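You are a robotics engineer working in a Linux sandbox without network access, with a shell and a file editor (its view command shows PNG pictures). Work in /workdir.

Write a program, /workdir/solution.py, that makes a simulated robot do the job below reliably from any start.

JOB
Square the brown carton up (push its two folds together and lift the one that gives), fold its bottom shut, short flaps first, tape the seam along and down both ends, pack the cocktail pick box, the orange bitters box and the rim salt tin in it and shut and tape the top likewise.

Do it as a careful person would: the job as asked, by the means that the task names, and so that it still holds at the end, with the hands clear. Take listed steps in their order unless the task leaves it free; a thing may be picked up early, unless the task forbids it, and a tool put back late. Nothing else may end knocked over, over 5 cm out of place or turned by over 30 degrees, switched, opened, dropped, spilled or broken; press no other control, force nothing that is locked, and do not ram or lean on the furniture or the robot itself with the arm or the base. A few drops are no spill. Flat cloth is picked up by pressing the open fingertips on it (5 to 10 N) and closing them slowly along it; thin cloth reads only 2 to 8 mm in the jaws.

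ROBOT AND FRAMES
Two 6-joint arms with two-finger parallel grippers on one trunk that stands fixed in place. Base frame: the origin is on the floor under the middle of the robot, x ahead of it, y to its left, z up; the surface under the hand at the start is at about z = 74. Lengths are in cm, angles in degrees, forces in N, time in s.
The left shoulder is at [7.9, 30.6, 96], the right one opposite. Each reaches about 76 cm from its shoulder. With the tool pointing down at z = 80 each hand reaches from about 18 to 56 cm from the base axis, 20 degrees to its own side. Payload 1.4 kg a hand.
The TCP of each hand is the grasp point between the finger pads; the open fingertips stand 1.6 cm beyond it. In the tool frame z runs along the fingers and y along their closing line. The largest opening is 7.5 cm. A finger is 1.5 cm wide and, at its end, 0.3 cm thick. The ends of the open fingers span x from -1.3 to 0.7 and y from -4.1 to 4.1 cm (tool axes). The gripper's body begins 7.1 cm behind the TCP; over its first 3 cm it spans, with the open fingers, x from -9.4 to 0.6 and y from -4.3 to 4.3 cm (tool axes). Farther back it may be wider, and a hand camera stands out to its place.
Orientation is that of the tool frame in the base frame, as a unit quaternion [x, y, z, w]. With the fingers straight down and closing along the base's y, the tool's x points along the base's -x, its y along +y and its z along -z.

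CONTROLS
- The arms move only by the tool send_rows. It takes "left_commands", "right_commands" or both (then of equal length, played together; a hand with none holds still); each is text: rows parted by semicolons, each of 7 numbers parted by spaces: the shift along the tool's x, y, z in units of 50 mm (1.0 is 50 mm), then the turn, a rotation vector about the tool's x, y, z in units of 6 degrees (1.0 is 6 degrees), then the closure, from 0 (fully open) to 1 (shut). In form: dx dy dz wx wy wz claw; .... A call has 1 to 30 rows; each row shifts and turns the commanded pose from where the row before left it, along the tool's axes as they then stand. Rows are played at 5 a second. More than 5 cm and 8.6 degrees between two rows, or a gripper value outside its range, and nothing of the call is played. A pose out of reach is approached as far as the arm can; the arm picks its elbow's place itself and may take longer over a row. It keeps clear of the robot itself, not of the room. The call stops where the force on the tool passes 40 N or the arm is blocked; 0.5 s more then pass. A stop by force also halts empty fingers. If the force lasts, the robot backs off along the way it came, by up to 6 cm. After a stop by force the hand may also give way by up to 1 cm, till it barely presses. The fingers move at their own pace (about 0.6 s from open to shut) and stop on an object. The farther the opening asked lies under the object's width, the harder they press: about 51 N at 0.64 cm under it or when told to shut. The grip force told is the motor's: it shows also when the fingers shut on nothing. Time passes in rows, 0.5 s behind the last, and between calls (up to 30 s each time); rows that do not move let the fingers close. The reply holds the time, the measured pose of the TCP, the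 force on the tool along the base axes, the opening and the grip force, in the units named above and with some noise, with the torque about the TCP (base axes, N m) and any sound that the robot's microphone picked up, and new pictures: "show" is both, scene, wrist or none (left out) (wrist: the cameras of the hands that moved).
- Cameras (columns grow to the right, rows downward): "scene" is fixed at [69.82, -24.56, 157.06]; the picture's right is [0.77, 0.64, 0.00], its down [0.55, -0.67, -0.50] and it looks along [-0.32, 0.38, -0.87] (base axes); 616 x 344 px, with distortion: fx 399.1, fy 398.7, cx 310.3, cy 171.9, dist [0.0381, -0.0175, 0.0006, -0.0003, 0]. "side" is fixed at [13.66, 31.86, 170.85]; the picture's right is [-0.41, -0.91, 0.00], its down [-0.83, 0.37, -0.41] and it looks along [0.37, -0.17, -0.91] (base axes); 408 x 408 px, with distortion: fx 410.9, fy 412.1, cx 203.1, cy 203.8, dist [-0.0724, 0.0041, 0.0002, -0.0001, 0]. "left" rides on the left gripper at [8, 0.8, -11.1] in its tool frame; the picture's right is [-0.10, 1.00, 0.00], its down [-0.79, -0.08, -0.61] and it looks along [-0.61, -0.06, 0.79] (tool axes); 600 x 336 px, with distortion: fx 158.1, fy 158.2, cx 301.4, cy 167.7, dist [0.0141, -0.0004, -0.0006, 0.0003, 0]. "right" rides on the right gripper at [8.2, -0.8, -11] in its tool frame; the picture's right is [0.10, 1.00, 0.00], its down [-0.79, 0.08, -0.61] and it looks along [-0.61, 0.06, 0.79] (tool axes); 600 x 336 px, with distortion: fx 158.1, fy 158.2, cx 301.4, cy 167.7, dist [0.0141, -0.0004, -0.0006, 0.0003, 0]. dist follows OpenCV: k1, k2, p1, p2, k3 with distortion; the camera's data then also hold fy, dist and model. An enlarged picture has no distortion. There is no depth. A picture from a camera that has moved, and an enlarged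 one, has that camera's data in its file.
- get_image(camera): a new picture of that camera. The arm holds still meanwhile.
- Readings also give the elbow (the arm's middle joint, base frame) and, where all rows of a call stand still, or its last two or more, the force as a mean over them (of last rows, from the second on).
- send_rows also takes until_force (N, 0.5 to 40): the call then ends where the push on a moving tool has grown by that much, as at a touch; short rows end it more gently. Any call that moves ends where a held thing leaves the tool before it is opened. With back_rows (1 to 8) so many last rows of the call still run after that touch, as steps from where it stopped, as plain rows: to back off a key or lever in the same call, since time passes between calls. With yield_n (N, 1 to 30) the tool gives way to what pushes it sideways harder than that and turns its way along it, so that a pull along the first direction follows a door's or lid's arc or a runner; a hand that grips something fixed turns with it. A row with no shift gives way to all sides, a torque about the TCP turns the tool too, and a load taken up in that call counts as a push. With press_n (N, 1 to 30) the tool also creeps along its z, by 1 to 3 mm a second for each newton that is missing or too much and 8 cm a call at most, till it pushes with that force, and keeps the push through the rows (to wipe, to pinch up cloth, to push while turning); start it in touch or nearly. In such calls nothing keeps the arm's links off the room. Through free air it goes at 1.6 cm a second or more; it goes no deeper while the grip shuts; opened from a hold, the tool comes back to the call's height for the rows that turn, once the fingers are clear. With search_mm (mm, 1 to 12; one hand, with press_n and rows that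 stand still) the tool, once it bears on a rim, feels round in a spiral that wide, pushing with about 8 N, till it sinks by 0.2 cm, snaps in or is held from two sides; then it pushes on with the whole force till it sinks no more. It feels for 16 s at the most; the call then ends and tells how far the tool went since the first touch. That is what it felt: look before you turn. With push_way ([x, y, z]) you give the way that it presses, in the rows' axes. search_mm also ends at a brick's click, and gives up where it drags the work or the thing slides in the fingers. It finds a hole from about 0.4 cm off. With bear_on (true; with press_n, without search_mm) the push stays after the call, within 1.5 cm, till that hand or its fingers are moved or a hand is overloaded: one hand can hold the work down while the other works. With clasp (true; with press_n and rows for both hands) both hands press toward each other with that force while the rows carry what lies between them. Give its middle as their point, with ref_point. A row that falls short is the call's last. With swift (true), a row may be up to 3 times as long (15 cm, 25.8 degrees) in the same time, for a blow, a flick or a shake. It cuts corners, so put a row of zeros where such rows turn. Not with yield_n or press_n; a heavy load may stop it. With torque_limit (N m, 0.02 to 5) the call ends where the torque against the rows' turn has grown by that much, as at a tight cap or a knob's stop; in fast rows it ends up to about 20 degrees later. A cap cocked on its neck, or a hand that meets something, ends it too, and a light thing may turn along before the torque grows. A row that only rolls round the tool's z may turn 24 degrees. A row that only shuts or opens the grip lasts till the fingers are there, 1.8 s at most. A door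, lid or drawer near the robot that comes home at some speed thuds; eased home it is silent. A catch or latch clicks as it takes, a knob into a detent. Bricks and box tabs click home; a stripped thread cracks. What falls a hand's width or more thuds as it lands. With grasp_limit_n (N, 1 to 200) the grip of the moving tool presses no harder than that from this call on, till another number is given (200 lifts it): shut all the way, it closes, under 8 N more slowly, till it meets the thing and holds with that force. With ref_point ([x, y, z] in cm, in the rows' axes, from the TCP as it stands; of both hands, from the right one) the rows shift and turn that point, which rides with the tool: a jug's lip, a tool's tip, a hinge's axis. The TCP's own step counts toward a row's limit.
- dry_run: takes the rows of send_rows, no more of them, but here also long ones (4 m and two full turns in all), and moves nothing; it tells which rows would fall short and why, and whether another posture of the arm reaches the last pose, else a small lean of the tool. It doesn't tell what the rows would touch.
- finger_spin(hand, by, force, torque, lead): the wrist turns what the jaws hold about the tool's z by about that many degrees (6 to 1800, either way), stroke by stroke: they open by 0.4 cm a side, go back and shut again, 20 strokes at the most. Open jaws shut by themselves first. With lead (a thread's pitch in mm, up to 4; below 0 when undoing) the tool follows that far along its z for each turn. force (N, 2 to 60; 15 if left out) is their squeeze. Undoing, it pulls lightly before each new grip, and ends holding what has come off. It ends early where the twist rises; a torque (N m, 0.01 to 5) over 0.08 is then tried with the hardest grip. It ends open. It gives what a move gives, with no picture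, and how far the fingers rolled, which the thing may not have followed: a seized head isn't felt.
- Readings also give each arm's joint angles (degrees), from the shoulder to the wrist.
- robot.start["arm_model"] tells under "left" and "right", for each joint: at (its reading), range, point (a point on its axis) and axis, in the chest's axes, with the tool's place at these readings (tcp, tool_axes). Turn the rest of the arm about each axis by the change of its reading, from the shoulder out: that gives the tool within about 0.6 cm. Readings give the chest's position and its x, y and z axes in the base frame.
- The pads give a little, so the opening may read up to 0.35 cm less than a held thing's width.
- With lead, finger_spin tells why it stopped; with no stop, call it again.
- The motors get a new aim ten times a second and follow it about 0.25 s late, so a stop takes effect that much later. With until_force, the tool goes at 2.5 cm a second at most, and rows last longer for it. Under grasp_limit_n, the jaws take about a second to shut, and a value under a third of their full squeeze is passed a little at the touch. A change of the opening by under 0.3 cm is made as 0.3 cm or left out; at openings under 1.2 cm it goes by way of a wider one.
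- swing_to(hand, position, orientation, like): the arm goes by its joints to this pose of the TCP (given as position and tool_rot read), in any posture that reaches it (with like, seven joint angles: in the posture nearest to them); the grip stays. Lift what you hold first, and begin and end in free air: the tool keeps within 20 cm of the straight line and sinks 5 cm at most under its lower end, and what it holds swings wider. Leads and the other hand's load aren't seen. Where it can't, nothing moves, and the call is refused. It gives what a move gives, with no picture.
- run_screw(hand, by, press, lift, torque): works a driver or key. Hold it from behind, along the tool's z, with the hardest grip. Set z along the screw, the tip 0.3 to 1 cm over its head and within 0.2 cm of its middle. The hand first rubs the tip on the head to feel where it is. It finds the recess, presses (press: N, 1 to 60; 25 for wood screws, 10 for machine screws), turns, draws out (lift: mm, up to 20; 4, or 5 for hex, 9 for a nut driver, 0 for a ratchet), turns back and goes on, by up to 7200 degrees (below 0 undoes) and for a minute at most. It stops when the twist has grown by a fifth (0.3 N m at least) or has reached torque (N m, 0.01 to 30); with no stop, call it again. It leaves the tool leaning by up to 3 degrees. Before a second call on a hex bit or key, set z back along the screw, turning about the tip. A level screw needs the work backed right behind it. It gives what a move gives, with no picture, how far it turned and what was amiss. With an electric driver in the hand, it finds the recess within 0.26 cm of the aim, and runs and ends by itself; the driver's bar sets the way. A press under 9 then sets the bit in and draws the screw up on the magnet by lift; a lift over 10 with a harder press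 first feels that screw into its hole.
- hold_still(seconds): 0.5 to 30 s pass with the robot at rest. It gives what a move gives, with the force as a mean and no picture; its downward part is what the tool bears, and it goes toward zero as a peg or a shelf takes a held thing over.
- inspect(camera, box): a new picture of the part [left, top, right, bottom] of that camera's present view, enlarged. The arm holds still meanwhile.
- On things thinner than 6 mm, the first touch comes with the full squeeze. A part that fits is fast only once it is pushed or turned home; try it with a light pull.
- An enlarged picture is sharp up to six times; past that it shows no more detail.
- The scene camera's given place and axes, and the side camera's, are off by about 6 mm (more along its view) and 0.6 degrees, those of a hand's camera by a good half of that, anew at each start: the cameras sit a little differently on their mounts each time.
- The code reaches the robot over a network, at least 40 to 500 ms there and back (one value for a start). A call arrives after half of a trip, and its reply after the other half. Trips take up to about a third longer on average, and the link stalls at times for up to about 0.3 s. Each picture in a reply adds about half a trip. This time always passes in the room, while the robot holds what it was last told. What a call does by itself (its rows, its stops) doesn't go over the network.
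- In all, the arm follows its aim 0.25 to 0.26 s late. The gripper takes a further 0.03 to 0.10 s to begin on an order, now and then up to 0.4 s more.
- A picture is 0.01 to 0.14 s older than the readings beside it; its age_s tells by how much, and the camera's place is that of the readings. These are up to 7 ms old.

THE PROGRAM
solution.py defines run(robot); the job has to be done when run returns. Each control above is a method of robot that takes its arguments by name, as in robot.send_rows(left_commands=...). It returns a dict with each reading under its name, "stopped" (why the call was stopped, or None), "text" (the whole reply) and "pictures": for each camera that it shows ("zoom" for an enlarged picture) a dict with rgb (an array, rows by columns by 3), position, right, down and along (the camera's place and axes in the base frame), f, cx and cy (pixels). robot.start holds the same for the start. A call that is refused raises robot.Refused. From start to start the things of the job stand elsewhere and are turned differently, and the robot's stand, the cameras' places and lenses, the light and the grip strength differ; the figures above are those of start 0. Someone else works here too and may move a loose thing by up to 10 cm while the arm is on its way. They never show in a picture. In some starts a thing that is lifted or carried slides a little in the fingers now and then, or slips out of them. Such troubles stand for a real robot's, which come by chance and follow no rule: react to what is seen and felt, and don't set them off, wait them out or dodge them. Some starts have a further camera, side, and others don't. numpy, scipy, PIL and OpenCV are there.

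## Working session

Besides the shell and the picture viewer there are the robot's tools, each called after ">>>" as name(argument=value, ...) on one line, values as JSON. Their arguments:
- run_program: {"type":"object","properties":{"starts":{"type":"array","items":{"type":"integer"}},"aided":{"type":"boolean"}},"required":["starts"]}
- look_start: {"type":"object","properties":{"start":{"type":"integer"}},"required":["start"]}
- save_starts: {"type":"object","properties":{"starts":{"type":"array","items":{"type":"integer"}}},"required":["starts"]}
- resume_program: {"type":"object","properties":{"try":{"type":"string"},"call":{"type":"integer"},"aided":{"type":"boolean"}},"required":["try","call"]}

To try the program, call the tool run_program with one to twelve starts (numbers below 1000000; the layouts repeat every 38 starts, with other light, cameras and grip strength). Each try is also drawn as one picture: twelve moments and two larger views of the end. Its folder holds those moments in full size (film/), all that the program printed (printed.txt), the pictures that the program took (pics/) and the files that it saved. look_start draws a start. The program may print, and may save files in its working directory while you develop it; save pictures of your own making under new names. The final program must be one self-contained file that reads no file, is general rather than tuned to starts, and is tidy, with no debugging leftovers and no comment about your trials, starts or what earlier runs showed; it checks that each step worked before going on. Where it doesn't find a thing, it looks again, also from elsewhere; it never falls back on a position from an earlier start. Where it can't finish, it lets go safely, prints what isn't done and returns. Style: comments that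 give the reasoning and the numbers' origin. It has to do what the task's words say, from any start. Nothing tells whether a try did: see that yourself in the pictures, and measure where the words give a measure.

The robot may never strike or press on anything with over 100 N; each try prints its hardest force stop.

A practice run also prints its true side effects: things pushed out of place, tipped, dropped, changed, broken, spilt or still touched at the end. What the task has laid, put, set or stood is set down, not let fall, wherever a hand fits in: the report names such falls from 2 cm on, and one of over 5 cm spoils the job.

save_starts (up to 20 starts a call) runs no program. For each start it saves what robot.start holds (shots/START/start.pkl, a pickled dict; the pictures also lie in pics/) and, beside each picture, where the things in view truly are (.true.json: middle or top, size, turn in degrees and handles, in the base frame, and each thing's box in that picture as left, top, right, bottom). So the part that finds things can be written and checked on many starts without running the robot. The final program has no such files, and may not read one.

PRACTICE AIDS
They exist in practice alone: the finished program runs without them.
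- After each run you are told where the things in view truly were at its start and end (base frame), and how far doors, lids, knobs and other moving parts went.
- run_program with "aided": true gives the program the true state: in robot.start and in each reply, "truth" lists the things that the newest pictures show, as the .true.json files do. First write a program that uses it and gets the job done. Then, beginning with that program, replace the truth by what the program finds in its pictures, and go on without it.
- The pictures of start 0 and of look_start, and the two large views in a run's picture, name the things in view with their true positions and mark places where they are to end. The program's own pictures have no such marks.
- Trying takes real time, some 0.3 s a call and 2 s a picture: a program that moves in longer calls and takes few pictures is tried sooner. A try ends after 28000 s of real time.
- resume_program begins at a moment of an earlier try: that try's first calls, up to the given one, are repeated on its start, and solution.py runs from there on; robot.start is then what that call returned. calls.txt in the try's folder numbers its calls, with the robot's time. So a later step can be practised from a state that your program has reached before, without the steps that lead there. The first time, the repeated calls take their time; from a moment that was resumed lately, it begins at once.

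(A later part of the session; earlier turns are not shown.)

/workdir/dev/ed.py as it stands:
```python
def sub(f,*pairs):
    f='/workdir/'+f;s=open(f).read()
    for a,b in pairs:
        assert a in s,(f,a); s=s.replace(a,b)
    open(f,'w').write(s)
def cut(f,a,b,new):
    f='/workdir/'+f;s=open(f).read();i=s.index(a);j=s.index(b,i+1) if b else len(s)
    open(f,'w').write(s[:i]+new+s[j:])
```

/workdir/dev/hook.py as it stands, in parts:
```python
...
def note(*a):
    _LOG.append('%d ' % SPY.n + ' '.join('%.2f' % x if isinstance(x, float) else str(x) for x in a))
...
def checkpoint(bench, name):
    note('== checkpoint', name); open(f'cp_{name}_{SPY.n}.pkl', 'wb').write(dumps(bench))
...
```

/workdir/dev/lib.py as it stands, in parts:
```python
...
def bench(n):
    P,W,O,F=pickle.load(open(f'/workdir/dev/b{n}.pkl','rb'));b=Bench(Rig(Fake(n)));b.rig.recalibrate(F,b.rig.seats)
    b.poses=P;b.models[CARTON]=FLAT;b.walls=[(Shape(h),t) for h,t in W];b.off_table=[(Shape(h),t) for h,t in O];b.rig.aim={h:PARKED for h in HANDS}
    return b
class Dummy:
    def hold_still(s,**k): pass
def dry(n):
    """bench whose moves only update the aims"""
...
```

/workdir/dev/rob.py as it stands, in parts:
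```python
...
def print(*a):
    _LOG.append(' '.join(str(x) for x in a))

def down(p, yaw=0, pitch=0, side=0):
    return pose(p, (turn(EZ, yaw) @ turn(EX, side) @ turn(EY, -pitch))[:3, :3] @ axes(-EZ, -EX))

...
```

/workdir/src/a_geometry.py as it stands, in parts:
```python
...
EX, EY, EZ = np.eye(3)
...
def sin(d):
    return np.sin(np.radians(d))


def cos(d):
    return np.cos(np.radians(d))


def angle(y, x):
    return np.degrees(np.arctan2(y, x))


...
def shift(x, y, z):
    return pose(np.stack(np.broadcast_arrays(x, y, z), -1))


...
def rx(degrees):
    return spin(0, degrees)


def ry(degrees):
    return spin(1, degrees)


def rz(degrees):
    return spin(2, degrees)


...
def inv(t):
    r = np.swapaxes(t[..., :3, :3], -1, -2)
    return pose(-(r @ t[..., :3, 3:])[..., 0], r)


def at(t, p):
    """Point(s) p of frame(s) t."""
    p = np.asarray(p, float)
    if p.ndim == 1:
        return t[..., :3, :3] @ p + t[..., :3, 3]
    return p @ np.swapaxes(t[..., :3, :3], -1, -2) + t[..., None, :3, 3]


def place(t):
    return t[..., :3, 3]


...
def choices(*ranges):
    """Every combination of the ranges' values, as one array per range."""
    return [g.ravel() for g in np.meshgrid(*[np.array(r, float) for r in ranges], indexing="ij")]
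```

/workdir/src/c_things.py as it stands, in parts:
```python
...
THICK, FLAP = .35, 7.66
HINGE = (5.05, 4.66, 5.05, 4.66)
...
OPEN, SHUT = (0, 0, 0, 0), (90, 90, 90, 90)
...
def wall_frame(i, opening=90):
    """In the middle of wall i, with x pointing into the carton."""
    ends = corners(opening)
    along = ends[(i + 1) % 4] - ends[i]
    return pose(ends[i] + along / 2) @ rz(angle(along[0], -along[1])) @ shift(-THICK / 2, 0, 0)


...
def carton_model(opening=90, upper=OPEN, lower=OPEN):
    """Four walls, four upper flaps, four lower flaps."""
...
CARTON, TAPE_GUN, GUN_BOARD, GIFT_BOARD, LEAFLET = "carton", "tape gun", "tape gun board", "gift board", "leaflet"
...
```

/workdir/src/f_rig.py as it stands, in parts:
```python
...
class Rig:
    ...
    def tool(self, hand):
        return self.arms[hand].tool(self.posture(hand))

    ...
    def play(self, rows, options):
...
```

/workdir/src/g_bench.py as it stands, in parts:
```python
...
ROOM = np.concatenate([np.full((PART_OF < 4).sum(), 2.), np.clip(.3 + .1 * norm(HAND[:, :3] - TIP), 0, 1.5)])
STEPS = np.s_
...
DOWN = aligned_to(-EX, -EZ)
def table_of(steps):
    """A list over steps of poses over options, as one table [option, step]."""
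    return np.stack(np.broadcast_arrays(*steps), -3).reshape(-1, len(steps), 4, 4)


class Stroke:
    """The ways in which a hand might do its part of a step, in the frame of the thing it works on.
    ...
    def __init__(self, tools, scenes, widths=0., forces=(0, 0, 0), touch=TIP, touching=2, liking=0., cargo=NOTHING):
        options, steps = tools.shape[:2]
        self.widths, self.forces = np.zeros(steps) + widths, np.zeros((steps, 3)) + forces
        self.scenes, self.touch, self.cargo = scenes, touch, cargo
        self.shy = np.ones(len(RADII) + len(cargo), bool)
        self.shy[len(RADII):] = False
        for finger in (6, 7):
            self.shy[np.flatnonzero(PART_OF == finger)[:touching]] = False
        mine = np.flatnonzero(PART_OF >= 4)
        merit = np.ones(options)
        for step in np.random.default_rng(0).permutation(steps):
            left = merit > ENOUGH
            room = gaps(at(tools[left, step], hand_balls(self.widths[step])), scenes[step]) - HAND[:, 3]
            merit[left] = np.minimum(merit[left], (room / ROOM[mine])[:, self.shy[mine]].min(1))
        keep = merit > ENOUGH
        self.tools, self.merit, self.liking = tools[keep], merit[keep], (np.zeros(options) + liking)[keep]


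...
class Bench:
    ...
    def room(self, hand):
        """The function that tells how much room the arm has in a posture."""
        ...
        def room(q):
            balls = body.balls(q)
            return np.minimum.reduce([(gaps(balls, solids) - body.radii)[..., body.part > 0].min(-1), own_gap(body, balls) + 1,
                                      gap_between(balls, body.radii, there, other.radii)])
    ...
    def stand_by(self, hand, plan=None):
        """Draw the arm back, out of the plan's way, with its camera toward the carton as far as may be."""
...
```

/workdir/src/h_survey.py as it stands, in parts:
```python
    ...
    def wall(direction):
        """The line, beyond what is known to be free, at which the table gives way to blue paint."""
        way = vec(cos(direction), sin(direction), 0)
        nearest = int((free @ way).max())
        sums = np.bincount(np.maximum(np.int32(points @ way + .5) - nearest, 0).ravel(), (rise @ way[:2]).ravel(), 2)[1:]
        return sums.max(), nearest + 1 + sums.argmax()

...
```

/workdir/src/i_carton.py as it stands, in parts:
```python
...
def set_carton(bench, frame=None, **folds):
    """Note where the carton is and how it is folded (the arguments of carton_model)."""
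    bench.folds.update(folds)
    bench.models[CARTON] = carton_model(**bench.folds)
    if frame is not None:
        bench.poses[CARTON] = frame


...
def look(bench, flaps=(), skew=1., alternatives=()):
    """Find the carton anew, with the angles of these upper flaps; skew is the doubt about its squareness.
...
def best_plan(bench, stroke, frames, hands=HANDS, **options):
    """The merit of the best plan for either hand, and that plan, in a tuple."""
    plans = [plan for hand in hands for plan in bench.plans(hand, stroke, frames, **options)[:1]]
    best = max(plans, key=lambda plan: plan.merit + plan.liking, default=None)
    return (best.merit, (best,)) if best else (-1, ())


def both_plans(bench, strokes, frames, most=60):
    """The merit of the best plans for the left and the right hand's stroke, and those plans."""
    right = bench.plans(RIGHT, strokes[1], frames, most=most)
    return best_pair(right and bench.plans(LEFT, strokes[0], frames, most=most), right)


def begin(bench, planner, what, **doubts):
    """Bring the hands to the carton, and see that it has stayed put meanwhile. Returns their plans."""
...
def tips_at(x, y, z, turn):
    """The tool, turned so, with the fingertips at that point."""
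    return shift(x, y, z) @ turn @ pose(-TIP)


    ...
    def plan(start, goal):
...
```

View /workdir/runs/043_start0/film.png

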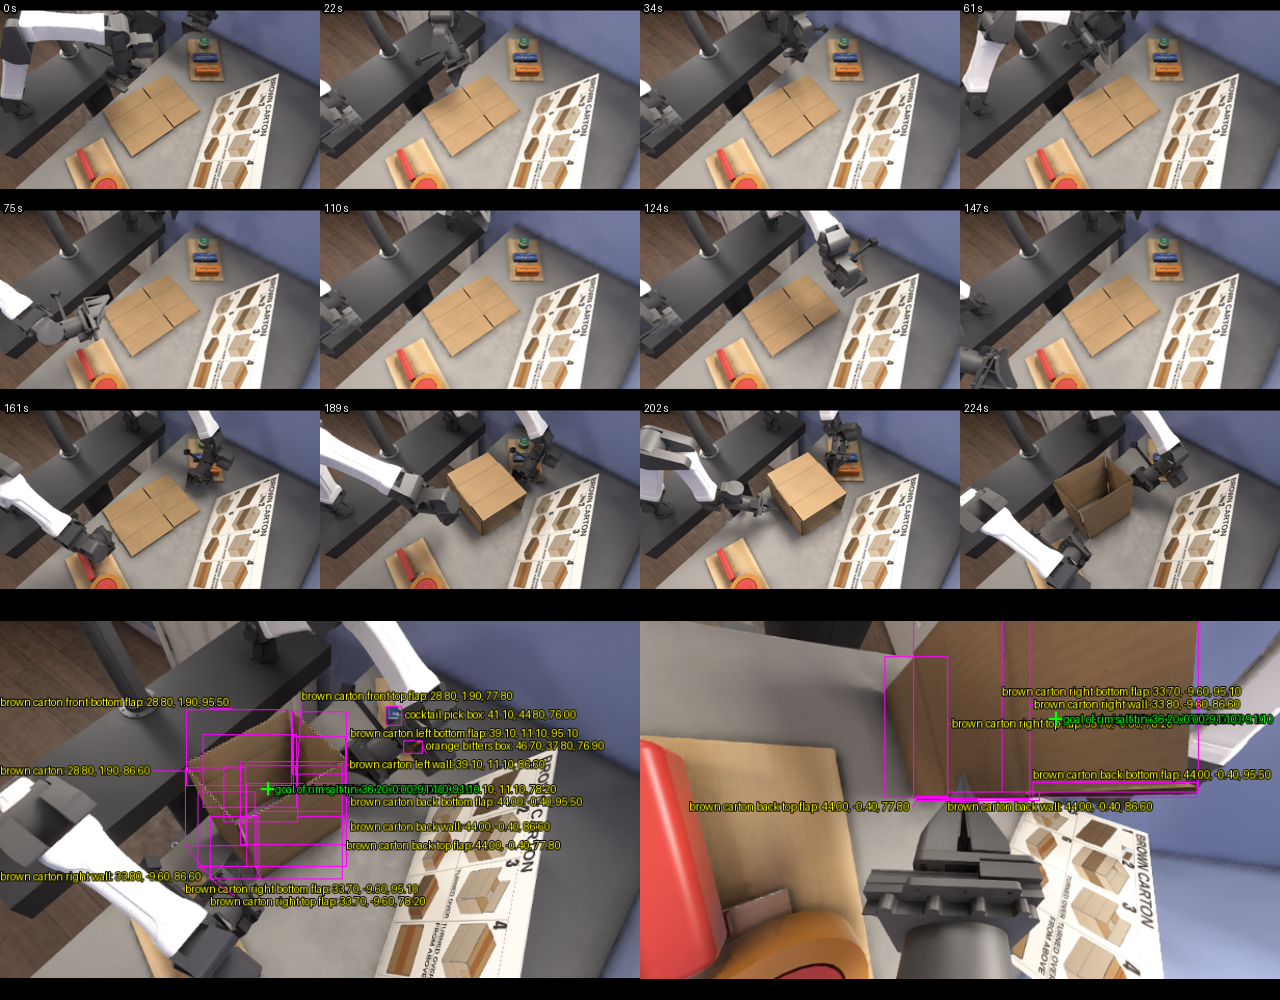

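```bash
cd /workdir/dev
cat >> lib.py <<'E'
def ctruth(): return ''
E
cat > ../src/k_fold.py <<'E'


# ---------------------------------------------------------------- folding
# These strokes are laid out at a flap's hinge, with x pointing into the carton and z up.

# The shut fingers are a pyramid. These are its edges, from the tip.
RIDGES = np.array([(x, y, -3.9) for x in (0, -4.4) for y in (-1.4, 1.4)])
CREASE = (35, 22, 35, 22)  # N cm that hold a flap shut


def hinge_frame(flap):
    return wall_frame(flap) @ shift(0, 0, HINGE[flap])


def folded(folds, flap, fold):
    return [fold if i == flap else other for i, other in enumerate(folds)]


def press(flap, upper, lower, depth):
    """Fold a flap with one hand, from where it stands down to depth degrees.

    The carton is too light to be pushed against. So a ridge of the fingers, like a ramp, bears down on
    the flap's edge, which holds the carton to the table; only when the flap leans does the tip take over.
    """
    roll, side, ramp, last, y = choices(range(0, 360, 15), range(-45, 46, 15), (25, 35), (-15, 0, 15, 30), (-3, 0, 3))
    upright = rx(side) @ rz(roll) @ DOWN
    ridges = at(upright, RIDGES)
    foremost = angle(ridges[..., 0], ridges[..., 2]).max(1)
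    start = upper[flap]
    folds = np.linspace(start, depth, int((depth - start) / 13) + 2)
    steps = [(start, 2.5)] + [(fold, 0) for fold in folds] + [(min(depth, 90), 0.01), (depth * .5, 2)]
    tools, forces = [], []
    for i, (fold, off) in enumerate(steps):
        share = np.interp(fold, (25, 85), (0, 1)) if i <= len(folds) else 1
        lean = share * last + (1 - share) * (90 - ramp - foremost)
        slope = np.minimum(90 - lean - foremost, 90 - fold)
        x, _, z = at(ry(fold), (-.45, 0, FLAP))
        tools.append(hinge_frame(flap) @ tips_at(x - 2 * cos(slope), y, z - 2 * sin(slope) + off, ry(lean) @ upright))
        push = CREASE[flap] * min(.3 + fold / 90, 1) / np.interp(fold, (30, 55), (FLAP, FLAP - 2))
        along = np.interp(fold, (0, 45, 90, 150), (-9, -4.5, 0, 3))
        forces.append(at(hinge_frame(flap) @ ry(fold), (push, 0, along)) * (off == 0) - place(hinge_frame(flap)) * (off == 0))
    scenes = [carton_model(90, folded(upper, flap, fold), lower) for fold, _ in steps]
    return Stroke(table_of(tools), scenes, forces=forces, touching=6,
                  liking=-np.abs(side) / 200 - np.abs(y) / 30 - (ramp - 25) / 100)
E
cat > t17.py <<'E'
from lib import *
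b=dry(0)
t0=time.time()
S={1:press(1,OPEN,OPEN,150),3:press(3,(0,88,0,0),OPEN,150),0:press(0,(0,88,0,88),OPEN,93),2:press(2,(50,88,0,88),OPEN,93)}
print({k:s.tools.shape for k,s in S.items()},time.time()-t0)
for x,y in ((32,0),(38,0),(44,0),(50,0),(37,-22)):
    for a in (0,30,60,90):
        K=shift(x,y,86.7)@rz(a)
        print(x,y,a,*['%d:%.1f/%.1f'%(k,*[best_plan(b,s,K,[h])[0] for h in HANDS]) for k,s in S.items()])
print(time.time()-t0)
E
python3 t17.py
```

```text
{1: (157, 16, 4, 4), 3: (118, 16, 4, 4), 0: (1740, 12, 4, 4), 2: (1360, 12, 4, 4)} 2.143815040588379
32 0 0 1:0.5/1.0 3:1.0/0.7 0:1.0/1.0 2:1.0/1.0
32 0 30 1:0.5/1.0 3:0.8/0.7 0:1.0/1.0 2:1.0/1.0
32 0 60 1:0.5/0.9 3:1.0/1.0 0:1.0/1.0 2:1.0/1.0
32 0 90 1:0.5/0.8 3:1.0/1.0 0:1.0/1.0 2:1.0/1.0
38 0 0 1:0.8/1.0 3:1.0/0.7 0:1.0/1.0 2:1.0/1.0
38 0 30 1:0.5/1.0 3:0.8/0.7 0:1.0/1.0 2:1.0/1.0
38 0 60 1:0.5/1.0 3:0.7/1.0 0:1.0/1.0 2:1.0/1.0
38 0 90 1:0.5/0.8 3:1.0/1.0 0:1.0/1.0 2:1.0/1.0
44 0 0 1:0.3/1.0 3:1.0/0.4 0:1.0/1.0 2:1.0/1.0
44 0 30 1:-1.0/0.9 3:0.8/0.8 0:1.0/1.0 2:1.0/0.5
44 0 60 1:-1.0/0.8 3:0.5/1.0 0:1.0/1.0 2:1.0/1.0
44 0 90 1:-1.0/-1.0 3:0.9/1.0 0:1.0/1.0 2:1.0/1.0
50 0 0 1:-1.0/0.8 3:0.8/0.4 0:1.0/1.0 2:1.0/1.0
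50 0 30 1:-1.0/0.8 3:0.6/0.8 0:1.0/-1.0 2:1.0/-1.0
50 0 60 1:-1.0/-1.0 3:-1.0/0.8 0:1.0/1.0 2:1.0/0.3
50 0 90 1:-1.0/-1.0 3:0.8/0.8 0:1.0/1.0 2:1.0/1.0
37 -22 0 1:-1.0/0.9 3:-1.0/0.7 0:1.0/1.0 2:1.0/1.0
37 -22 30 1:-1.0/1.0 3:-1.0/0.9 0:1.0/0.9 2:1.0/1.0
37 -22 60 1:-1.0/0.8 3:-1.0/1.0 0:1.0/1.0 2:1.0/1.0
37 -22 90 1:-1.0/0.5 3:-1.0/1.0 0:-1.0/1.0 2:-1.0/1.0
5.377220153808594
```

```bash
cd /workdir/dev && cat >> hook.py <<'E'
def trace(bench, plans, a, b, every=1, frame=None, speed=5):
    for i in range(a, b, every):
        j = min(i + every, b); bench.play(plans, STEPS[i:j], speed)
        R = (bench.poses[CARTON] if frame is None else frame)[:3, :3]
        note(j - 1, *[(at(bench.rig.tool(p.hand), p.stroke.touch) - at(p.frames[j - 1] @ p.tools[j - 1], p.stroke.touch)) @ R for p in plans], ctruth())
E
cat > z2.py <<'E'
def main(bench):
    for flap,depth in ((1,150),(3,130),(0,93),(2,93)):
        s=press(flap,bench.folds['upper'],OPEN,depth)
        plans=begin(bench,lambda f:best_plan(bench,s,f),'fold')
        n=s.tools.shape[1];H=bench.poses[CARTON]@hinge_frame(flap)
        note((inv(hinge_frame(flap))@plans[0].tools[[1,-3]])[:,:3,[0,2]].transpose(0,2,1).ravel())
        trace(bench,plans,1,n-2,2,H)
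        SPY.hold_still(seconds=5 if depth!=130 else 30)
        if depth==130: SPY.hold_still(seconds=30)
        trace(bench,plans,n-2,n,2,H)
        set_carton(bench,upper=folded(bench.folds['upper'],flap,depth*.57))
        look(bench,[flap],3)
E
./B z2.py 043 stand
```

```text
/workdir/runs/043_start0/cp_stand_92.pkl
```

>>> resume_program(try="043_start0", call=92, aided=true)

```text
start 0: the program ran to its end; ended at 246 s after 11 calls; force stops 1, the hardest at 45 N; side effects: carton right is still touched; carton left is still touched; carton right bottom is still touched; picture: runs/044_start0/film.png
truly, at the start (base frame, cm): brown carton middle [41.3, 12.3, 74.2], turned -105.0 degrees; cocktail pick box middle [41.1, 44.8, 76.0], turned -141.0 degrees; brown carton inside top [37.0, 13.5, 81.8], turned -105.0 degrees; orange bitters box middle [46.7, 37.8, 76.9], turned -141.0 degrees; rim salt tin middle [35.3, 52.0, 76.8], turned -141.0 degrees; brown carton back bottom flap middle [28.8, 0.1, 75.1], turned to 0.0 degrees (shut 90.0, open 0.0); brown carton back wall middle [37.4, -2.2, 75.1], turned to 178.0 degrees (shut 90.0, open 0.0); gift board middle [40.8, 45.2, 74.4], turned -141.0 degrees; brown carton front bottom flap middle [32.7, 14.6, 74.2], turned to 0.0 degrees (shut 90.0, open 0.0); brown carton back top flap middle [46.0, -4.5, 75.1], turned to 0.0 degrees (shut 90.0, open 0.0); brown carton left bottom flap middle [33.9, 17.4, 74.8], turned to 0.0 degrees (shut 90.0, open 0.0); brown carton left wall middle [42.1, 15.2, 74.8], turned to 2.0 degrees (shut 90.0, open 0.0); brown carton front top flap middle [49.9, 10.0, 74.2], turned to 0.0 degrees (shut 90.0, open 0.0); brown carton left top flap middle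 [50.3, 13.0, 74.8], turned to 0.0 degrees (shut 90.0, open 0.0); red tape gun middle [45.7, -29.5, 77.8], turned -17.0 degrees; tape gun board middle [46.1, -29.9, 74.4], turned -107.0 degrees
truly, at the end (base frame, cm): brown carton middle [32.1, 3.8, 86.6], turned -100.0 degrees; cocktail pick box middle [41.1, 44.8, 76.0], turned -141.0 degrees; brown carton inside top [39.7, 2.5, 91.1], turned -100.0 degrees; orange bitters box middle [46.7, 37.8, 76.9], turned -141.0 degrees; rim salt tin middle [35.3, 52.0, 76.8], turned -141.0 degrees; brown carton left wall middle [41.6, 13.2, 86.6], turned to 91.9 degrees (shut 90.0, open 0.0); brown carton right bottom flap middle [38.3, -5.2, 94.0], turned to 43.7 degrees (shut 90.0, open 0.0); brown carton right wall middle [37.9, -7.8, 86.6], turned to 91.9 degrees (shut 90.0, open 0.0); brown carton left bottom flap middle [41.6, 13.2, 95.1], turned to 0.0 degrees (shut 90.0, open 0.0); brown carton left top flap middle [41.5, 13.2, 78.1], turned to 0.1 degrees (shut 90.0, open 0.0); brown carton back bottom flap middle [47.4, 1.6, 95.5], turned to 0.0 degrees (shut 90.0, open 0.0); brown carton back wall middle [47.3, 1.6, 86.6], turned to 88.1 degrees (shut 90.0, open 0.0); brown carton right top flap middle [37.8, -7.8, 78.1], turned to -0.1 degrees (shut 90.0, open 0.0); brown carton front bottom flap middle [32.1, 3.8, 95.5], turned to -1.5 degrees (shut 90.0, open 0.0); brown carton front top flap middle [31.9, 3.8, 77.8], turned to -2.0 degrees (shut 90.0, open 0.0); brown carton back top flap middle [46.7, 1.7, 77.7], turned to 8.8 degrees (shut 90.0, open 0.0)
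truly, parts that move: brown carton back bottom flap turns from 90 (shut) to 0 (open) degrees: 0 at the start, 0 to 0 on the way, 0 at the end; brown carton back wall turns from 90 (shut) to 0 (open) degrees: 178 at the start, 45 to 178 on the way, 88.1 at the end; brown carton front bottom flap turns from 90 (shut) to 0 (open) degrees: 0 at the start, -2.8 to 0 on the way, -1.5 at the end; brown carton back top flap turns from 90 (shut) to 0 (open) degrees: 0 at the start, 0 to 8.8 on the way, 8.8 at the end; brown carton left bottom flap turns from 90 (shut) to 0 (open) degrees: 0 at the start, 0 to 0 on the way, 0 at the end; brown carton left wall turns from 90 (shut) to 0 (open) degrees: 2 at the start, 2 to 135 on the way, 91.9 at the end; brown carton front top flap turns from 90 (shut) to 0 (open) degrees: 0 at the start, -6.8 to 0 on the way, -2 at the end; brown carton left top flap turns from 90 (shut) to 0 (open) degrees: 0 at the start, 0 to 0.1 on the way, 0.1 at the end
```

```bash
cd /workdir/dev && ./L
```

```text
/workdir/runs/044_start0
92 fold 1.00 ['right']
97 look 0.78 1 [-0.  -0.1] 96.53 [] err [-0.8 -0.3  0.1] 0.9 |C 28.8 1.9 86.6 y -105.0 t 90 W 96 b 0 0 0 0 t 0 0 0 0
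97 [-1.  -0.   0.  -0.  -0.3 -1.  -1.   0.  -0.3  0.2 -0.3 -0.9]
98 2 [-0.3  0.7 -0.5] |C 28.8 1.9 86.6 y -105.0 t 90 W 96 b 0 5 0 0 t 0 0 0 0
99 4 [-1.   0.6  0.1] |C 29.1 1.9 86.6 y -105.0 t 90 W 96 b 0 25 0 0 t 0 0 -1 2
100 6 [-1.   0.6 -0.4] |C 29.4 3.8 86.6 y -104.0 t 90 W 94 b 0 38 -1 0 t 0 0 -1 1
101 8 [-2.5  0.4 -0.3] |C 29.3 4.0 86.6 y -104.0 t 90 W 97 b 0 40 -2 0 t 0 0 0 1
102 10 [-2.4 -0.6  0.9] |C 30.3 3.9 86.6 y -103.0 t 90 W 96 b 0 42 -3 0 t 0 0 -7 9
103 FAIL play:770 < move:758 < play:958 < trace:1543 < main:1555 Blocked('stopped in row 5 (right hand): the force on the tool passed its limit at 45 N (the readings are from after the stop); the commanded pose is now the measured one')
```

```bash
cd /workdir/dev && python3 - <<'E'
from ed import *
sub('src/k_fold.py',("(25, 35), (-15","(13, 20), (-15"),("np.interp(fold, (25, 85), (0, 1))","np.interp(fold, (68, min(depth, 105)), (0, 1))"),(" - (ramp - 25) / 100",""))
sub('dev/z2.py',("((1,150),(3,130)","((1,131),(3,130)"),("def main(bench):\n","def main(bench):\n    for h in HANDS: bench.stand_by(h)\n"))
E
./B z2.py 043 stand
```

```text
/workdir/runs/043_start0/cp_stand_92.pkl
```

>>> resume_program(try="043_start0", call=92, aided=true)

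```text
start 0: the program ran to its end; ended at 270 s after 20 calls; force stops 0; side effects: none; picture: runs/045_start0/film.png
truly, at the start (base frame, cm): brown carton middle [41.3, 12.3, 74.2], turned -105.0 degrees; cocktail pick box middle [41.1, 44.8, 76.0], turned -141.0 degrees; brown carton inside top [37.0, 13.5, 81.8], turned -105.0 degrees; orange bitters box middle [46.7, 37.8, 76.9], turned -141.0 degrees; rim salt tin middle [35.3, 52.0, 76.8], turned -141.0 degrees; brown carton back bottom flap middle [28.8, 0.1, 75.1], turned to 0.0 degrees (shut 90.0, open 0.0); brown carton back wall middle [37.4, -2.2, 75.1], turned to 178.0 degrees (shut 90.0, open 0.0); gift board middle [40.8, 45.2, 74.4], turned -141.0 degrees; brown carton front bottom flap middle [32.7, 14.6, 74.2], turned to 0.0 degrees (shut 90.0, open 0.0); brown carton back top flap middle [46.0, -4.5, 75.1], turned to 0.0 degrees (shut 90.0, open 0.0); brown carton left bottom flap middle [33.9, 17.4, 74.8], turned to 0.0 degrees (shut 90.0, open 0.0); brown carton left wall middle [42.1, 15.2, 74.8], turned to 2.0 degrees (shut 90.0, open 0.0); brown carton front top flap middle [49.9, 10.0, 74.2], turned to 0.0 degrees (shut 90.0, open 0.0); brown carton left top flap middle [50.3, 13.0, 74.8], turned to 0.0 degrees (shut 90.0, open 0.0); red tape gun middle [45.7, -29.5, 77.8], turned -17.0 degrees; tape gun board middle [46.1, -29.9, 74.4], turned -107.0 degrees
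truly, at the end (base frame, cm): brown carton middle [31.2, 8.0, 86.6], turned -98.0 degrees; cocktail pick box middle [41.1, 44.8, 76.0], turned -141.0 degrees; brown carton inside top [38.8, 6.9, 91.1], turned -98.0 degrees; orange bitters box middle [46.7, 37.8, 76.9], turned -141.0 degrees; rim salt tin middle [35.3, 52.0, 76.8], turned -141.0 degrees; brown carton right bottom flap middle [37.6, -2.5, 94.6], turned to 29.1 degrees (shut 90.0, open 0.0); brown carton right wall middle [37.2, -4.3, 86.6], turned to 85.0 degrees (shut 90.0, open 0.0); brown carton back bottom flap middle [46.3, 4.6, 95.5], turned to -0.7 degrees (shut 90.0, open 0.0); brown carton left bottom flap middle [40.2, 16.9, 95.1], turned to -0.0 degrees (shut 90.0, open 0.0); brown carton front bottom flap middle [31.2, 8.0, 95.5], turned to 0.0 degrees (shut 90.0, open 0.0); brown carton back wall middle [46.2, 4.6, 86.6], turned to 95.0 degrees (shut 90.0, open 0.0); brown carton right top flap middle [37.2, -4.3, 78.1], turned to -0.0 degrees (shut 90.0, open 0.0); brown carton left wall middle [40.2, 16.9, 86.6], turned to 85.0 degrees (shut 90.0, open 0.0); brown carton back top flap middle [45.7, 4.7, 77.8], turned to 7.7 degrees (shut 90.0, open 0.0); brown carton front top flap middle [31.2, 8.0, 77.8], turned to 1.1 degrees (shut 90.0, open 0.0); brown carton left top flap middle [40.1, 16.9, 78.1], turned to 0.0 degrees (shut 90.0, open 0.0)
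truly, parts that move: brown carton back bottom flap turns from 90 (shut) to 0 (open) degrees: 0 at the start, -0.7 to 0 on the way, -0.7 at the end; brown carton back wall turns from 90 (shut) to 0 (open) degrees: 178 at the start, 84.1 to 178 on the way, 95 at the end; brown carton front bottom flap turns from 90 (shut) to 0 (open) degrees: 0 at the start, 0 to 0 on the way, 0 at the end; brown carton back top flap turns from 90 (shut) to 0 (open) degrees: 0 at the start, 0 to 18.6 on the way, 7.7 at the end; brown carton left bottom flap turns from 90 (shut) to 0 (open) degrees: 0 at the start, 0 to 0 on the way, -0 at the end; brown carton left wall turns from 90 (shut) to 0 (open) degrees: 2 at the start, 2 to 95.9 on the way, 85 at the end; brown carton front top flap turns from 90 (shut) to 0 (open) degrees: 0 at the start, -3.4 to 1.1 on the way, 1.1 at the end; brown carton left top flap turns from 90 (shut) to 0 (open) degrees: 0 at the start, 0 to 0 on the way, 0 at the end
```

```bash
cd /workdir/dev && ./L
```

```text
/workdir/runs/045_start0
94 fold 0.84 ['right']
100 look 0.73 1 [-0. -0.] 96.28 [] err [-0.8 -0.3  0.1] 0.9 |C 28.8 1.9 86.6 y -105.0 t 90 W 96 b 0 0 0 0 t 0 0 0 0
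100 [-1.   0.2  0.1 -0.2 -0.5 -0.8 -0.9  0.2 -0.4  0.2 -0.5 -0.8]
101 2 [-0.3  0.4 -0.3] |C 28.5 2.1 86.6 y -101.0 t 90 W 92 b 0 2 0 0 t 0 0 -1 2
102 4 [-1.3  0.3  0.6] |C 28.8 2.1 86.6 y -101.0 t 90 W 92 b 0 16 0 0 t 0 0 -1 4
103 6 [ 0.1  0.3 -0.2] |C 28.7 2.1 86.6 y -100.0 t 90 W 90 b 0 56 0 0 t 0 0 -1 2
104 8 [-0.8  0.3  0. ] |C 29.4 5.7 86.6 y -99.0 t 90 W 87 b 0 53 0 0 t 0 0 -1 1
105 10 [-0.3 -0.7  0.9] |C 30.5 7.1 86.6 y -97.0 t 90 W 86 b 0 39 0 0 t 0 0 -2 8
106 12 [ 0.7 -2.1  2.1] |C 32.2 7.2 86.6 y -97.0 t 91 W 85 b 0 38 0 0 t 0 0 -3 19
108 14 [-0.1 -0.1 -0.1] |C 31.2 8.0 86.6 y -98.0 t 90 W 85 b 0 29 0 -1 t 0 0 1 8
112 look 0.20 5 [ 1.5 -1.2] 91.41 [74.7] err [ 2.8 -2.8  0.1] 7.9 |C 31.2 8.0 86.6 y -98.0 t 90 W 85 b 0 29 0 -1 t 0 0 1 8
112 FAIL look:1211 < main:1561 Trouble('the carton does not look as it should')
```

```bash
cd /workdir/dev
cat e10.py; cat e11.py e12.py 2>/dev/null | head -60
```

```text
def main(g):
    C = shift(35.3, 5.2, 91.3) @ turn(EZ, -1)
    def go(*ps, **k):
        g.move(left=[p['left'] for p in ps], right=[p['right'] for p in ps], **k); g.tell(c=1)
    def both(y, z, t=0):
        return dict(left=C @ tip(down((-4.3, y, z), side=-t)), right=C @ tip(down((-4.3, -y, z), side=t)))
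    G = lambda w: dict(grip={h: 1 - w / 7.5 for h in HANDS})
    go(both(8.4, 4), **G(5.8))
    go(both(8.4, -1), speed=5)
    go(both(8.7, -2.5), speed=4, **G(5))
    g.zoom('scene', (35, 5, 92), 22)
    go(both(9.2, -3.5), speed=4, wait=1, **G(4))
    go(both(9.5, -4.2), speed=4, wait=1, **G(3.2))
    go(both(9.8, -4.6), speed=4, wait=1, **G(2.4))
    go(both(10.1, -4.8), speed=4, wait=1, **G(1.8))
    g.zoom('scene', (35, 5, 92), 22)
    go(both(9.2, -3.5), speed=4, wait=1, **G(4))
    go(both(8.4, 4), **G(5.8))
    g.zoom('scene', (35, 5, 92), 22); g.zoom('side', (35, 5, 92), 22)
def main(g):
    c = g.truth['brown carton']
    def go(*ps, **k):
        g.move(left=[p['left'] for p in ps], right=[p['right'] for p in ps], **k); g.tell(c=1)
        print('      tips', [at(g.read(h), (0, 0, 1.6)) for h in HANDS])
    for name, (yaw, pitch, side) in dict(a=(0, 0, 35), b=(60, 60, 0)).items():
        c = g.truth['brown carton']
        C = shift(c['centre'][0], c['centre'][1] + .15, TABLE) @ turn(EZ, c['yaw'] + 90)
        def pinch(z, gap, f, fz):
            w = C[:3, 1]
            return dict(left=loaded('left', C @ tip(down((0, 10.85 + gap, z), -yaw, pitch, -side)), -f * w - fz * EZ),
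                        right=loaded('right', C @ tip(down((0, -10.85 - gap, z), yaw, pitch, side)), f * w - fz * EZ))
        print(name)
        go(pinch(12, 3, 0, 0)); go(pinch(11, .3, 10, 0), speed=4, spin=15)
        for fz in (2, 4, 6, 8, 10, 13):
            go(pinch(11, .3, 10, fz), wait=5)
        go(pinch(11, 3, 0, 0))
def main(g):
    g.move(left=shift(0, 0, 3) @ g.aim['left'])
    C = standing(g)
    Lh = lambda y, z: C @ tip(down((0, y, z), -90, 45))
    g.move(left=Lh(3, 8)); g.tell(c=1)
    for z, f, w in ((3, 0, 7.5), (2.5, 3, 7.5), (1.5, 9, 6.5), (.2, 12, 6), (.2, 16, 6)):
        g.move(left=loaded('left', Lh(3, z + .4), -f * EZ), speed=4, spin=15, wait=2, grip=dict(left=1 - w / 7.5)); g.tell('f%d' % f, ['left'], c=1)
    g.zoom('scene', (35, 5, 92), 22); g.look('scene')
    t = g.truth['red tape gun']
    G = shift(t['centre']) @ turn(EZ, t['yaw'])
    H = down((-8, -1.7, 0), 0, 10)
    g.move(right=[G @ shift(0, 0, 7) @ H, G @ H], speed=12)
    g.move(grip={'right': 1}, wait=5)
    up = shift(0, 0, 1.5)
    g.move(right=[up @ G @ turn(EZ, a) @ H for a in range(0, -91, -15)] + [G @ turn(EZ, -90) @ H], speed=10); print(gunpose(g))
    g.move(grip={'right': 0}, wait=4)
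    g.move(right=shift(0, 0, 7) @ g.aim['right']); print(gunpose(g))
    t = g.truth['red tape gun']
    G = shift(t['centre']) @ turn(EZ, t['yaw'])
    H = down((-6.5, -1.7, 0), 180, 0)
    g.move(right=[G @ shift(0, 0, 7) @ down((-7, -1.7, 0), 90), G @ shift(0, 0, 7) @ H, G @ H], speed=12)
    g.move(grip={'right': 1}, wait=5); g.tell(c=1)
    g.move(right=shift(0, 0, 7) @ g.aim['right'], speed=10); print(gunpose(g))
    g.look('scene')
```

```bash
cd /workdir/dev && cat > ../src/k_fold.py <<'E'


# ---------------------------------------------------------------- folding
# These strokes are laid out at a flap's hinge, with x pointing into the carton and z up.

# The shut fingers are a pyramid. These are its edges, from the tip.
RIDGES = np.array([(x, y, -3.9) for x in (0, -4.4) for y in (-1.4, 1.4)])
CREASE = (35, 22, 35, 22)  # N cm that hold a flap shut
OVERLAP = 2.2  # how far from a flap's edge it is touched
LETTING_GO = 3  # the number of steps in which a fold ends


def hinge_frame(flap):
    return wall_frame(flap) @ shift(0, 0, HINGE[flap])


def folded(folds, flap, fold):
    return [fold if i == flap else other for i, other in enumerate(folds)]


def springs_to(depth):
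    """Where a flap comes to rest after it has been held at that angle for some seconds."""
    return .55 * depth + 3


def any_way(tilts):
    """Turns of the tool, with its axis so far from straight down."""
    toward, tilt, roll = choices(range(0, 360, 30), tilts, range(0, 360, 30))
    return rz(toward) @ ry(tilt) @ rz(roll) @ DOWN


def folding(flap, upper, lower, depth):
    """The strokes that fold a flap down to depth degrees: one for the flap, one that backs the opposite wall.

    Far past level, the jaws straddle the wall and nip the flap against it.
    """
    start, rest, straddle = upper[flap], springs_to(depth), depth > 135
    folds = [start, *np.linspace(start, depth, int((depth - start) / 13) + 2), max(rest, 80), rest, rest]
    if straddle:
        lean, last, pitch, flip, y = choices((-25, 0, 25, 45), (-8, 0, 8), range(-48, 49, 12), (90, 270), (-4.5, -2, 0, 2, 4.5))
        upright = rx(pitch) @ rz(flip) @ DOWN
    else:
        upright = any_way((8, 22, 36, 50, 65))
        way, lean, y = choices(range(len(upright)), (-25, 0, 25), (-3, 0, 3))
        upright, last = upright[way.astype(int)], 0
    tools, widths, forces = [], [], []
    for step, fold in enumerate(folds):
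        pushing, off = 0 < step < len(folds) - LETTING_GO, 2.2 * (step in (0, len(folds) - 1))
        share = np.interp(fold, (20, 80), (0, 1)) if step < len(folds) - LETTING_GO else 1
        turn = ry(share * last + (1 - share) * lean) @ upright
        ridges = at(turn, RIDGES)
        # A ridge that leans over the flap meets its edge before the tip meets its face.
        slope = 90 - np.clip(angle(ridges[..., 0], ridges[..., 2]).max(1), fold, max(fold, 80))
        x, _, z = at(ry(fold), (-.3, 0, FLAP)) + at(ry(max(fold, 30)), -off * EX)
        widths.append(straddle * np.interp(fold, (100, 130, 165), (6.4, 4.8, 1.7)))
        x, z = x - OVERLAP * cos(slope), z - OVERLAP * sin(slope)
        inner = np.sign(turn[:, 0, 1]) * widths[-1] / 2
        tools.append(hinge_frame(flap) @ tips_at(x, y, z, turn) @ shift(0, -inner, 0))
        forces.append(pushing * CREASE[flap] * min(.2 + (fold - start) / 70, 1) / (FLAP - OVERLAP) * at(ry(fold), EX))
    scenes = [carton_model(90, folded(upper, flap, fold), lower) for fold in folds]
    push = Stroke(table_of(tools), scenes, widths, forces @ hinge_frame(flap)[:3, :3].T, touching=6,
                  liking=-np.abs(y) / 30 - np.abs(last) / 80 - np.abs(lean) / 400)
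    turn, offs = ry(-90) @ any_way((15, 35, 55)), [2.5] + (len(folds) - 2) * [.5] + [2.5]
    back = Stroke(table_of([hinge_frame(flap - 2) @ tips_at(-off, 0, -1.5, turn) for off in offs]), scenes,
                  forces=np.outer(np.maximum(np.array(forces)[:, 0], 0), hinge_frame(flap - 2)[:3, 0]))
    return push, back


def either_way(bench, strokes, frame):
    """The merit of the best plans for two strokes, whichever hand takes which, and those plans."""
    return max([both_plans(bench, strokes[::way], frame) for way in (1, -1)],
               key=lambda result: result[0] + sum(plan.liking for plan in result[1]))
E
cat > t17.py <<'E'
from lib import *
b=dry(0)
t0=time.time()
S={1:folding(1,OPEN,OPEN,163),3:folding(3,(0,88,0,0),OPEN,163),0:folding(0,(0,88,0,88),OPEN,93),2:folding(2,(50,88,0,88),OPEN,93)}
print({k:[x.tools.shape[:2] for x in s] for k,s in S.items()},time.time()-t0)
for x,y in ((32,0),(38,0),(44,0),(50,0),(37,-22)):
    for a in (0,30,60,90):
        K=shift(x,y,86.7)@rz(a)
        print(x,y,a,*['%d:%.1f'%(k,either_way(b,s,K)[0]) for k,s in S.items()],end=' | ')
    print()
print(time.time()-t0)
E
python3 t17.py
cat > z2.py <<'E'
def main(bench):
    for flap,depth in ((1,163),(3,125),(3,163),(0,93),(2,93)):
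        s=folding(flap,bench.folds['upper'],OPEN,depth)
        plans=begin(bench,lambda f:either_way(bench,s,f),'fold')
        n=s[0].tools.shape[1];H=bench.poses[CARTON]@hinge_frame(flap)
        trace(bench,plans,1,n-3,3,H)
        SPY.hold_still(seconds=5 if depth!=125 else 30)
        if depth==125: SPY.hold_still(seconds=30);SPY.hold_still(seconds=30)
        trace(bench,plans,n-3,n,3,H)
        set_carton(bench,upper=folded(bench.folds['upper'],flap,springs_to(depth)))
        look(bench,[flap],3);checkpoint(bench,'f%d%d'%(flap,depth))
E
./B z2.py 043 stand
```

```text
{1: [(32, 18), (333, 18)], 3: [(32, 18), (347, 18)], 0: [(3457, 13), (327, 13)], 2: [(2682, 13), (353, 13)]} 4.377379417419434
32 0 0 1:0.2 3:0.2 0:-1.0 2:1.0 | 32 0 30 1:-1.0 3:0.2 0:1.0 2:1.0 | 32 0 60 1:0.3 3:0.5 0:1.0 2:1.0 | 32 0 90 1:0.5 3:-1.0 0:1.0 2:1.0 | 
38 0 0 1:0.2 3:0.2 0:-1.0 2:1.0 | 38 0 30 1:-1.0 3:0.2 0:1.0 2:1.0 | 38 0 60 1:-1.0 3:0.5 0:1.0 2:1.0 | 38 0 90 1:0.5 3:-1.0 0:1.0 2:1.0 | 
44 0 0 1:-1.0 3:-1.0 0:-1.0 2:1.0 | 44 0 30 1:-1.0 3:0.5 0:0.8 2:1.0 | 44 0 60 1:-1.0 3:0.5 0:1.0 2:1.0 | 44 0 90 1:0.5 3:-1.0 0:1.0 2:1.0 | 
50 0 0 1:-1.0 3:-1.0 0:-1.0 2:1.0 | 50 0 30 1:-1.0 3:0.5 0:-1.0 2:1.0 | 50 0 60 1:-1.0 3:-1.0 0:1.0 2:1.0 | 50 0 90 1:0.3 3:-1.0 0:1.0 2:1.0 | 
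37 -22 0 1:-1.0 3:0.5 0:-1.0 2:1.0 | 37 -22 30 1:0.2 3:-1.0 0:1.0 2:1.0 | 37 -22 60 1:0.5 3:-1.0 0:1.0 2:1.0 | 37 -22 90 1:0.3 3:-1.0 0:1.0 2:1.0 | 
8.315727233886719
/workdir/runs/043_start0/cp_stand_92.pkl
```

```bash
cd /workdir/dev && python3 - <<'E'
from ed import *
sub('src/g_bench.py',("            merit[left] = np.minimum(merit[left], (room / ROOM[mine])[:, self.shy[mine]].min(1))\n","            through = room.min(1) < -.8  # more than the balls stand out from the real finger\n            merit[left] = np.minimum(merit[left], (room / ROOM[mine])[:, self.shy[mine]].min(1)) * ~through\n"))
sub('src/k_fold.py',("        x, z = x - OVERLAP * cos(slope), z - OVERLAP * sin(slope)\n","        overlap = np.interp(fold, (100, 155), (OVERLAP, 4))\n        x, z = x - overlap * cos(slope), z - overlap * sin(slope)\n"),("(FLAP - OVERLAP)","(FLAP - overlap)"),("(6.4, 4.8, 1.7)","(6.6, 4.4, 1.3)"),
("        ridges = at(turn, RIDGES)\n",""),("angle(ridges[..., 0], ridges[..., 2]).max(1)","leaning(turn)"),
("def folding(",'''def leaning(turn):
    """How far the fingers' foremost ridge leans toward +x."""
    ridges = at(turn, RIDGES)
    return angle(ridges[..., 0], ridges[..., 2]).max(-1)


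def folding('''),
("ry(-90) @ any_way((15, 35, 55)), [2.5] + (len(folds) - 2) * [.5] + [2.5]\n","any_way((10, 30, 50, 70)), [2.5] + (len(folds) - 2) * [.6] + [2.5]\n    turn = turn[leaning(turn) < 36]\n    hook = np.tan(np.radians(np.maximum(leaning(turn), 0)))\n"),
("tips_at(-off, 0, -1.5, turn) for off in offs]), scenes,","tips_at(-off - 2 * hook, 0, -2, turn) for off in offs]), scenes, touching=6, liking=-hook / 3,"))
E
python3 t17.py; ./B z2.py 043 stand
```

```text
{1: [(24, 18), (107, 18)], 3: [(24, 18), (183, 18)], 0: [(3421, 13), (103, 13)], 2: [(2646, 13), (270, 13)]} 4.021369218826294
32 0 0 1:0.7 3:0.7 0:1.0 2:1.0 | 32 0 30 1:0.7 3:0.7 0:1.0 2:1.0 | 32 0 60 1:0.7 3:0.7 0:1.0 2:1.0 | 32 0 90 1:0.4 3:0.7 0:1.0 2:1.0 | 
38 0 0 1:0.7 3:0.7 0:-1.0 2:1.0 | 38 0 30 1:-1.0 3:0.7 0:1.0 2:1.0 | 38 0 60 1:-1.0 3:0.7 0:1.0 2:1.0 | 38 0 90 1:-1.0 3:-1.0 0:1.0 2:1.0 | 
44 0 0 1:0.7 3:0.7 0:-1.0 2:1.0 | 44 0 30 1:-1.0 3:0.7 0:1.0 2:1.0 | 44 0 60 1:-1.0 3:0.7 0:1.0 2:1.0 | 44 0 90 1:-1.0 3:-1.0 0:1.0 2:1.0 | 
50 0 0 1:0.4 3:0.2 0:-1.0 2:1.0 | 50 0 30 1:-1.0 3:0.7 0:-1.0 2:1.0 | 50 0 60 1:-1.0 3:-1.0 0:1.0 2:1.0 | 50 0 90 1:-1.0 3:-1.0 0:1.0 2:1.0 | 
37 -22 0 1:0.7 3:-1.0 0:0.3 2:1.0 | 37 -22 30 1:0.7 3:-1.0 0:1.0 2:1.0 | 37 -22 60 1:0.7 3:-1.0 0:1.0 2:1.0 | 37 -22 90 1:0.4 3:-1.0 0:1.0 2:1.0 | 
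9.1208815574646
/workdir/runs/043_start0/cp_stand_92.pkl
```

>>> resume_program(try="043_start0", call=92, aided=true)

```text
start 0: the program ran to its end; ended at 494 s after 86 calls; force stops 0; side effects: none; picture: runs/046_start0/film.png
truly, at the start (base frame, cm): brown carton middle [41.3, 12.3, 74.2], turned -105.0 degrees; cocktail pick box middle [41.1, 44.8, 76.0], turned -141.0 degrees; brown carton inside top [37.0, 13.5, 81.8], turned -105.0 degrees; orange bitters box middle [46.7, 37.8, 76.9], turned -141.0 degrees; rim salt tin middle [35.3, 52.0, 76.8], turned -141.0 degrees; brown carton back bottom flap middle [28.8, 0.1, 75.1], turned to 0.0 degrees (shut 90.0, open 0.0); brown carton back wall middle [37.4, -2.2, 75.1], turned to 178.0 degrees (shut 90.0, open 0.0); gift board middle [40.8, 45.2, 74.4], turned -141.0 degrees; brown carton front bottom flap middle [32.7, 14.6, 74.2], turned to 0.0 degrees (shut 90.0, open 0.0); brown carton back top flap middle [46.0, -4.5, 75.1], turned to 0.0 degrees (shut 90.0, open 0.0); brown carton left bottom flap middle [33.9, 17.4, 74.8], turned to 0.0 degrees (shut 90.0, open 0.0); brown carton left wall middle [42.1, 15.2, 74.8], turned to 2.0 degrees (shut 90.0, open 0.0); brown carton front top flap middle [49.9, 10.0, 74.2], turned to 0.0 degrees (shut 90.0, open 0.0); brown carton left top flap middle [50.3, 13.0, 74.8], turned to 0.0 degrees (shut 90.0, open 0.0); red tape gun middle [45.7, -29.5, 77.8], turned -17.0 degrees; tape gun board middle [46.1, -29.9, 74.4], turned -107.0 degrees
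truly, at the end (base frame, cm): brown carton middle [28.3, 3.9, 86.6], turned -100.0 degrees; cocktail pick box middle [41.1, 44.8, 76.0], turned -141.0 degrees; orange bitters box middle [46.7, 37.8, 76.9], turned -141.0 degrees; rim salt tin middle [35.3, 52.0, 76.8], turned -141.0 degrees; brown carton back bottom flap middle [40.3, 1.1, 94.0], turned to 52.4 degrees (shut 90.0, open 0.0); brown carton front bottom flap middle [31.3, 3.4, 94.0], turned to 52.4 degrees (shut 90.0, open 0.0); brown carton left bottom flap middle [36.9, 9.1, 90.8], turned to 97.9 degrees (shut 90.0, open 0.0); brown carton right bottom flap middle [34.7, -4.6, 90.8], turned to 97.7 degrees (shut 90.0, open 0.0); brown carton back wall middle [43.3, 0.6, 86.6], turned to 92.6 degrees (shut 90.0, open 0.0); brown carton front top flap middle [28.4, 3.9, 77.8], turned to 1.0 degrees (shut 90.0, open 0.0); brown carton right wall middle [33.9, -8.3, 86.6], turned to 87.4 degrees (shut 90.0, open 0.0); brown carton left wall middle [37.7, 12.8, 86.6], turned to 87.4 degrees (shut 90.0, open 0.0); brown carton right top flap middle [33.9, -8.3, 78.2], turned to 0.0 degrees (shut 90.0, open 0.0); brown carton left top flap middle [37.7, 12.8, 78.2], turned to -0.0 degrees (shut 90.0, open 0.0); brown carton back top flap middle [43.2, 0.6, 77.8], turned to 1.5 degrees (shut 90.0, open 0.0); carton leaflet middle [73.6, 11.8, 87.3], turned -73.0 degrees
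truly, parts that move: brown carton back bottom flap turns from 90 (shut) to 0 (open) degrees: 0 at the start, -3.8 to 90.5 on the way, 52.4 at the end; brown carton back wall turns from 90 (shut) to 0 (open) degrees: 178 at the start, 84.1 to 178 on the way, 92.6 at the end; brown carton front bottom flap turns from 90 (shut) to 0 (open) degrees: 0 at the start, 0 to 90.6 on the way, 52.4 at the end; brown carton back top flap turns from 90 (shut) to 0 (open) degrees: 0 at the start, 0 to 2.3 on the way, 1.5 at the end; brown carton left bottom flap turns from 90 (shut) to 0 (open) degrees: 0 at the start, 0 to 164.2 on the way, 97.9 at the end; brown carton left wall turns from 90 (shut) to 0 (open) degrees: 2 at the start, 2 to 95.9 on the way, 87.4 at the end; brown carton front top flap turns from 90 (shut) to 0 (open) degrees: 0 at the start, 0 to 1.6 on the way, 1 at the end; brown carton left top flap turns from 90 (shut) to 0 (open) degrees: 0 at the start, 0 to 0 on the way, -0 at the end
```

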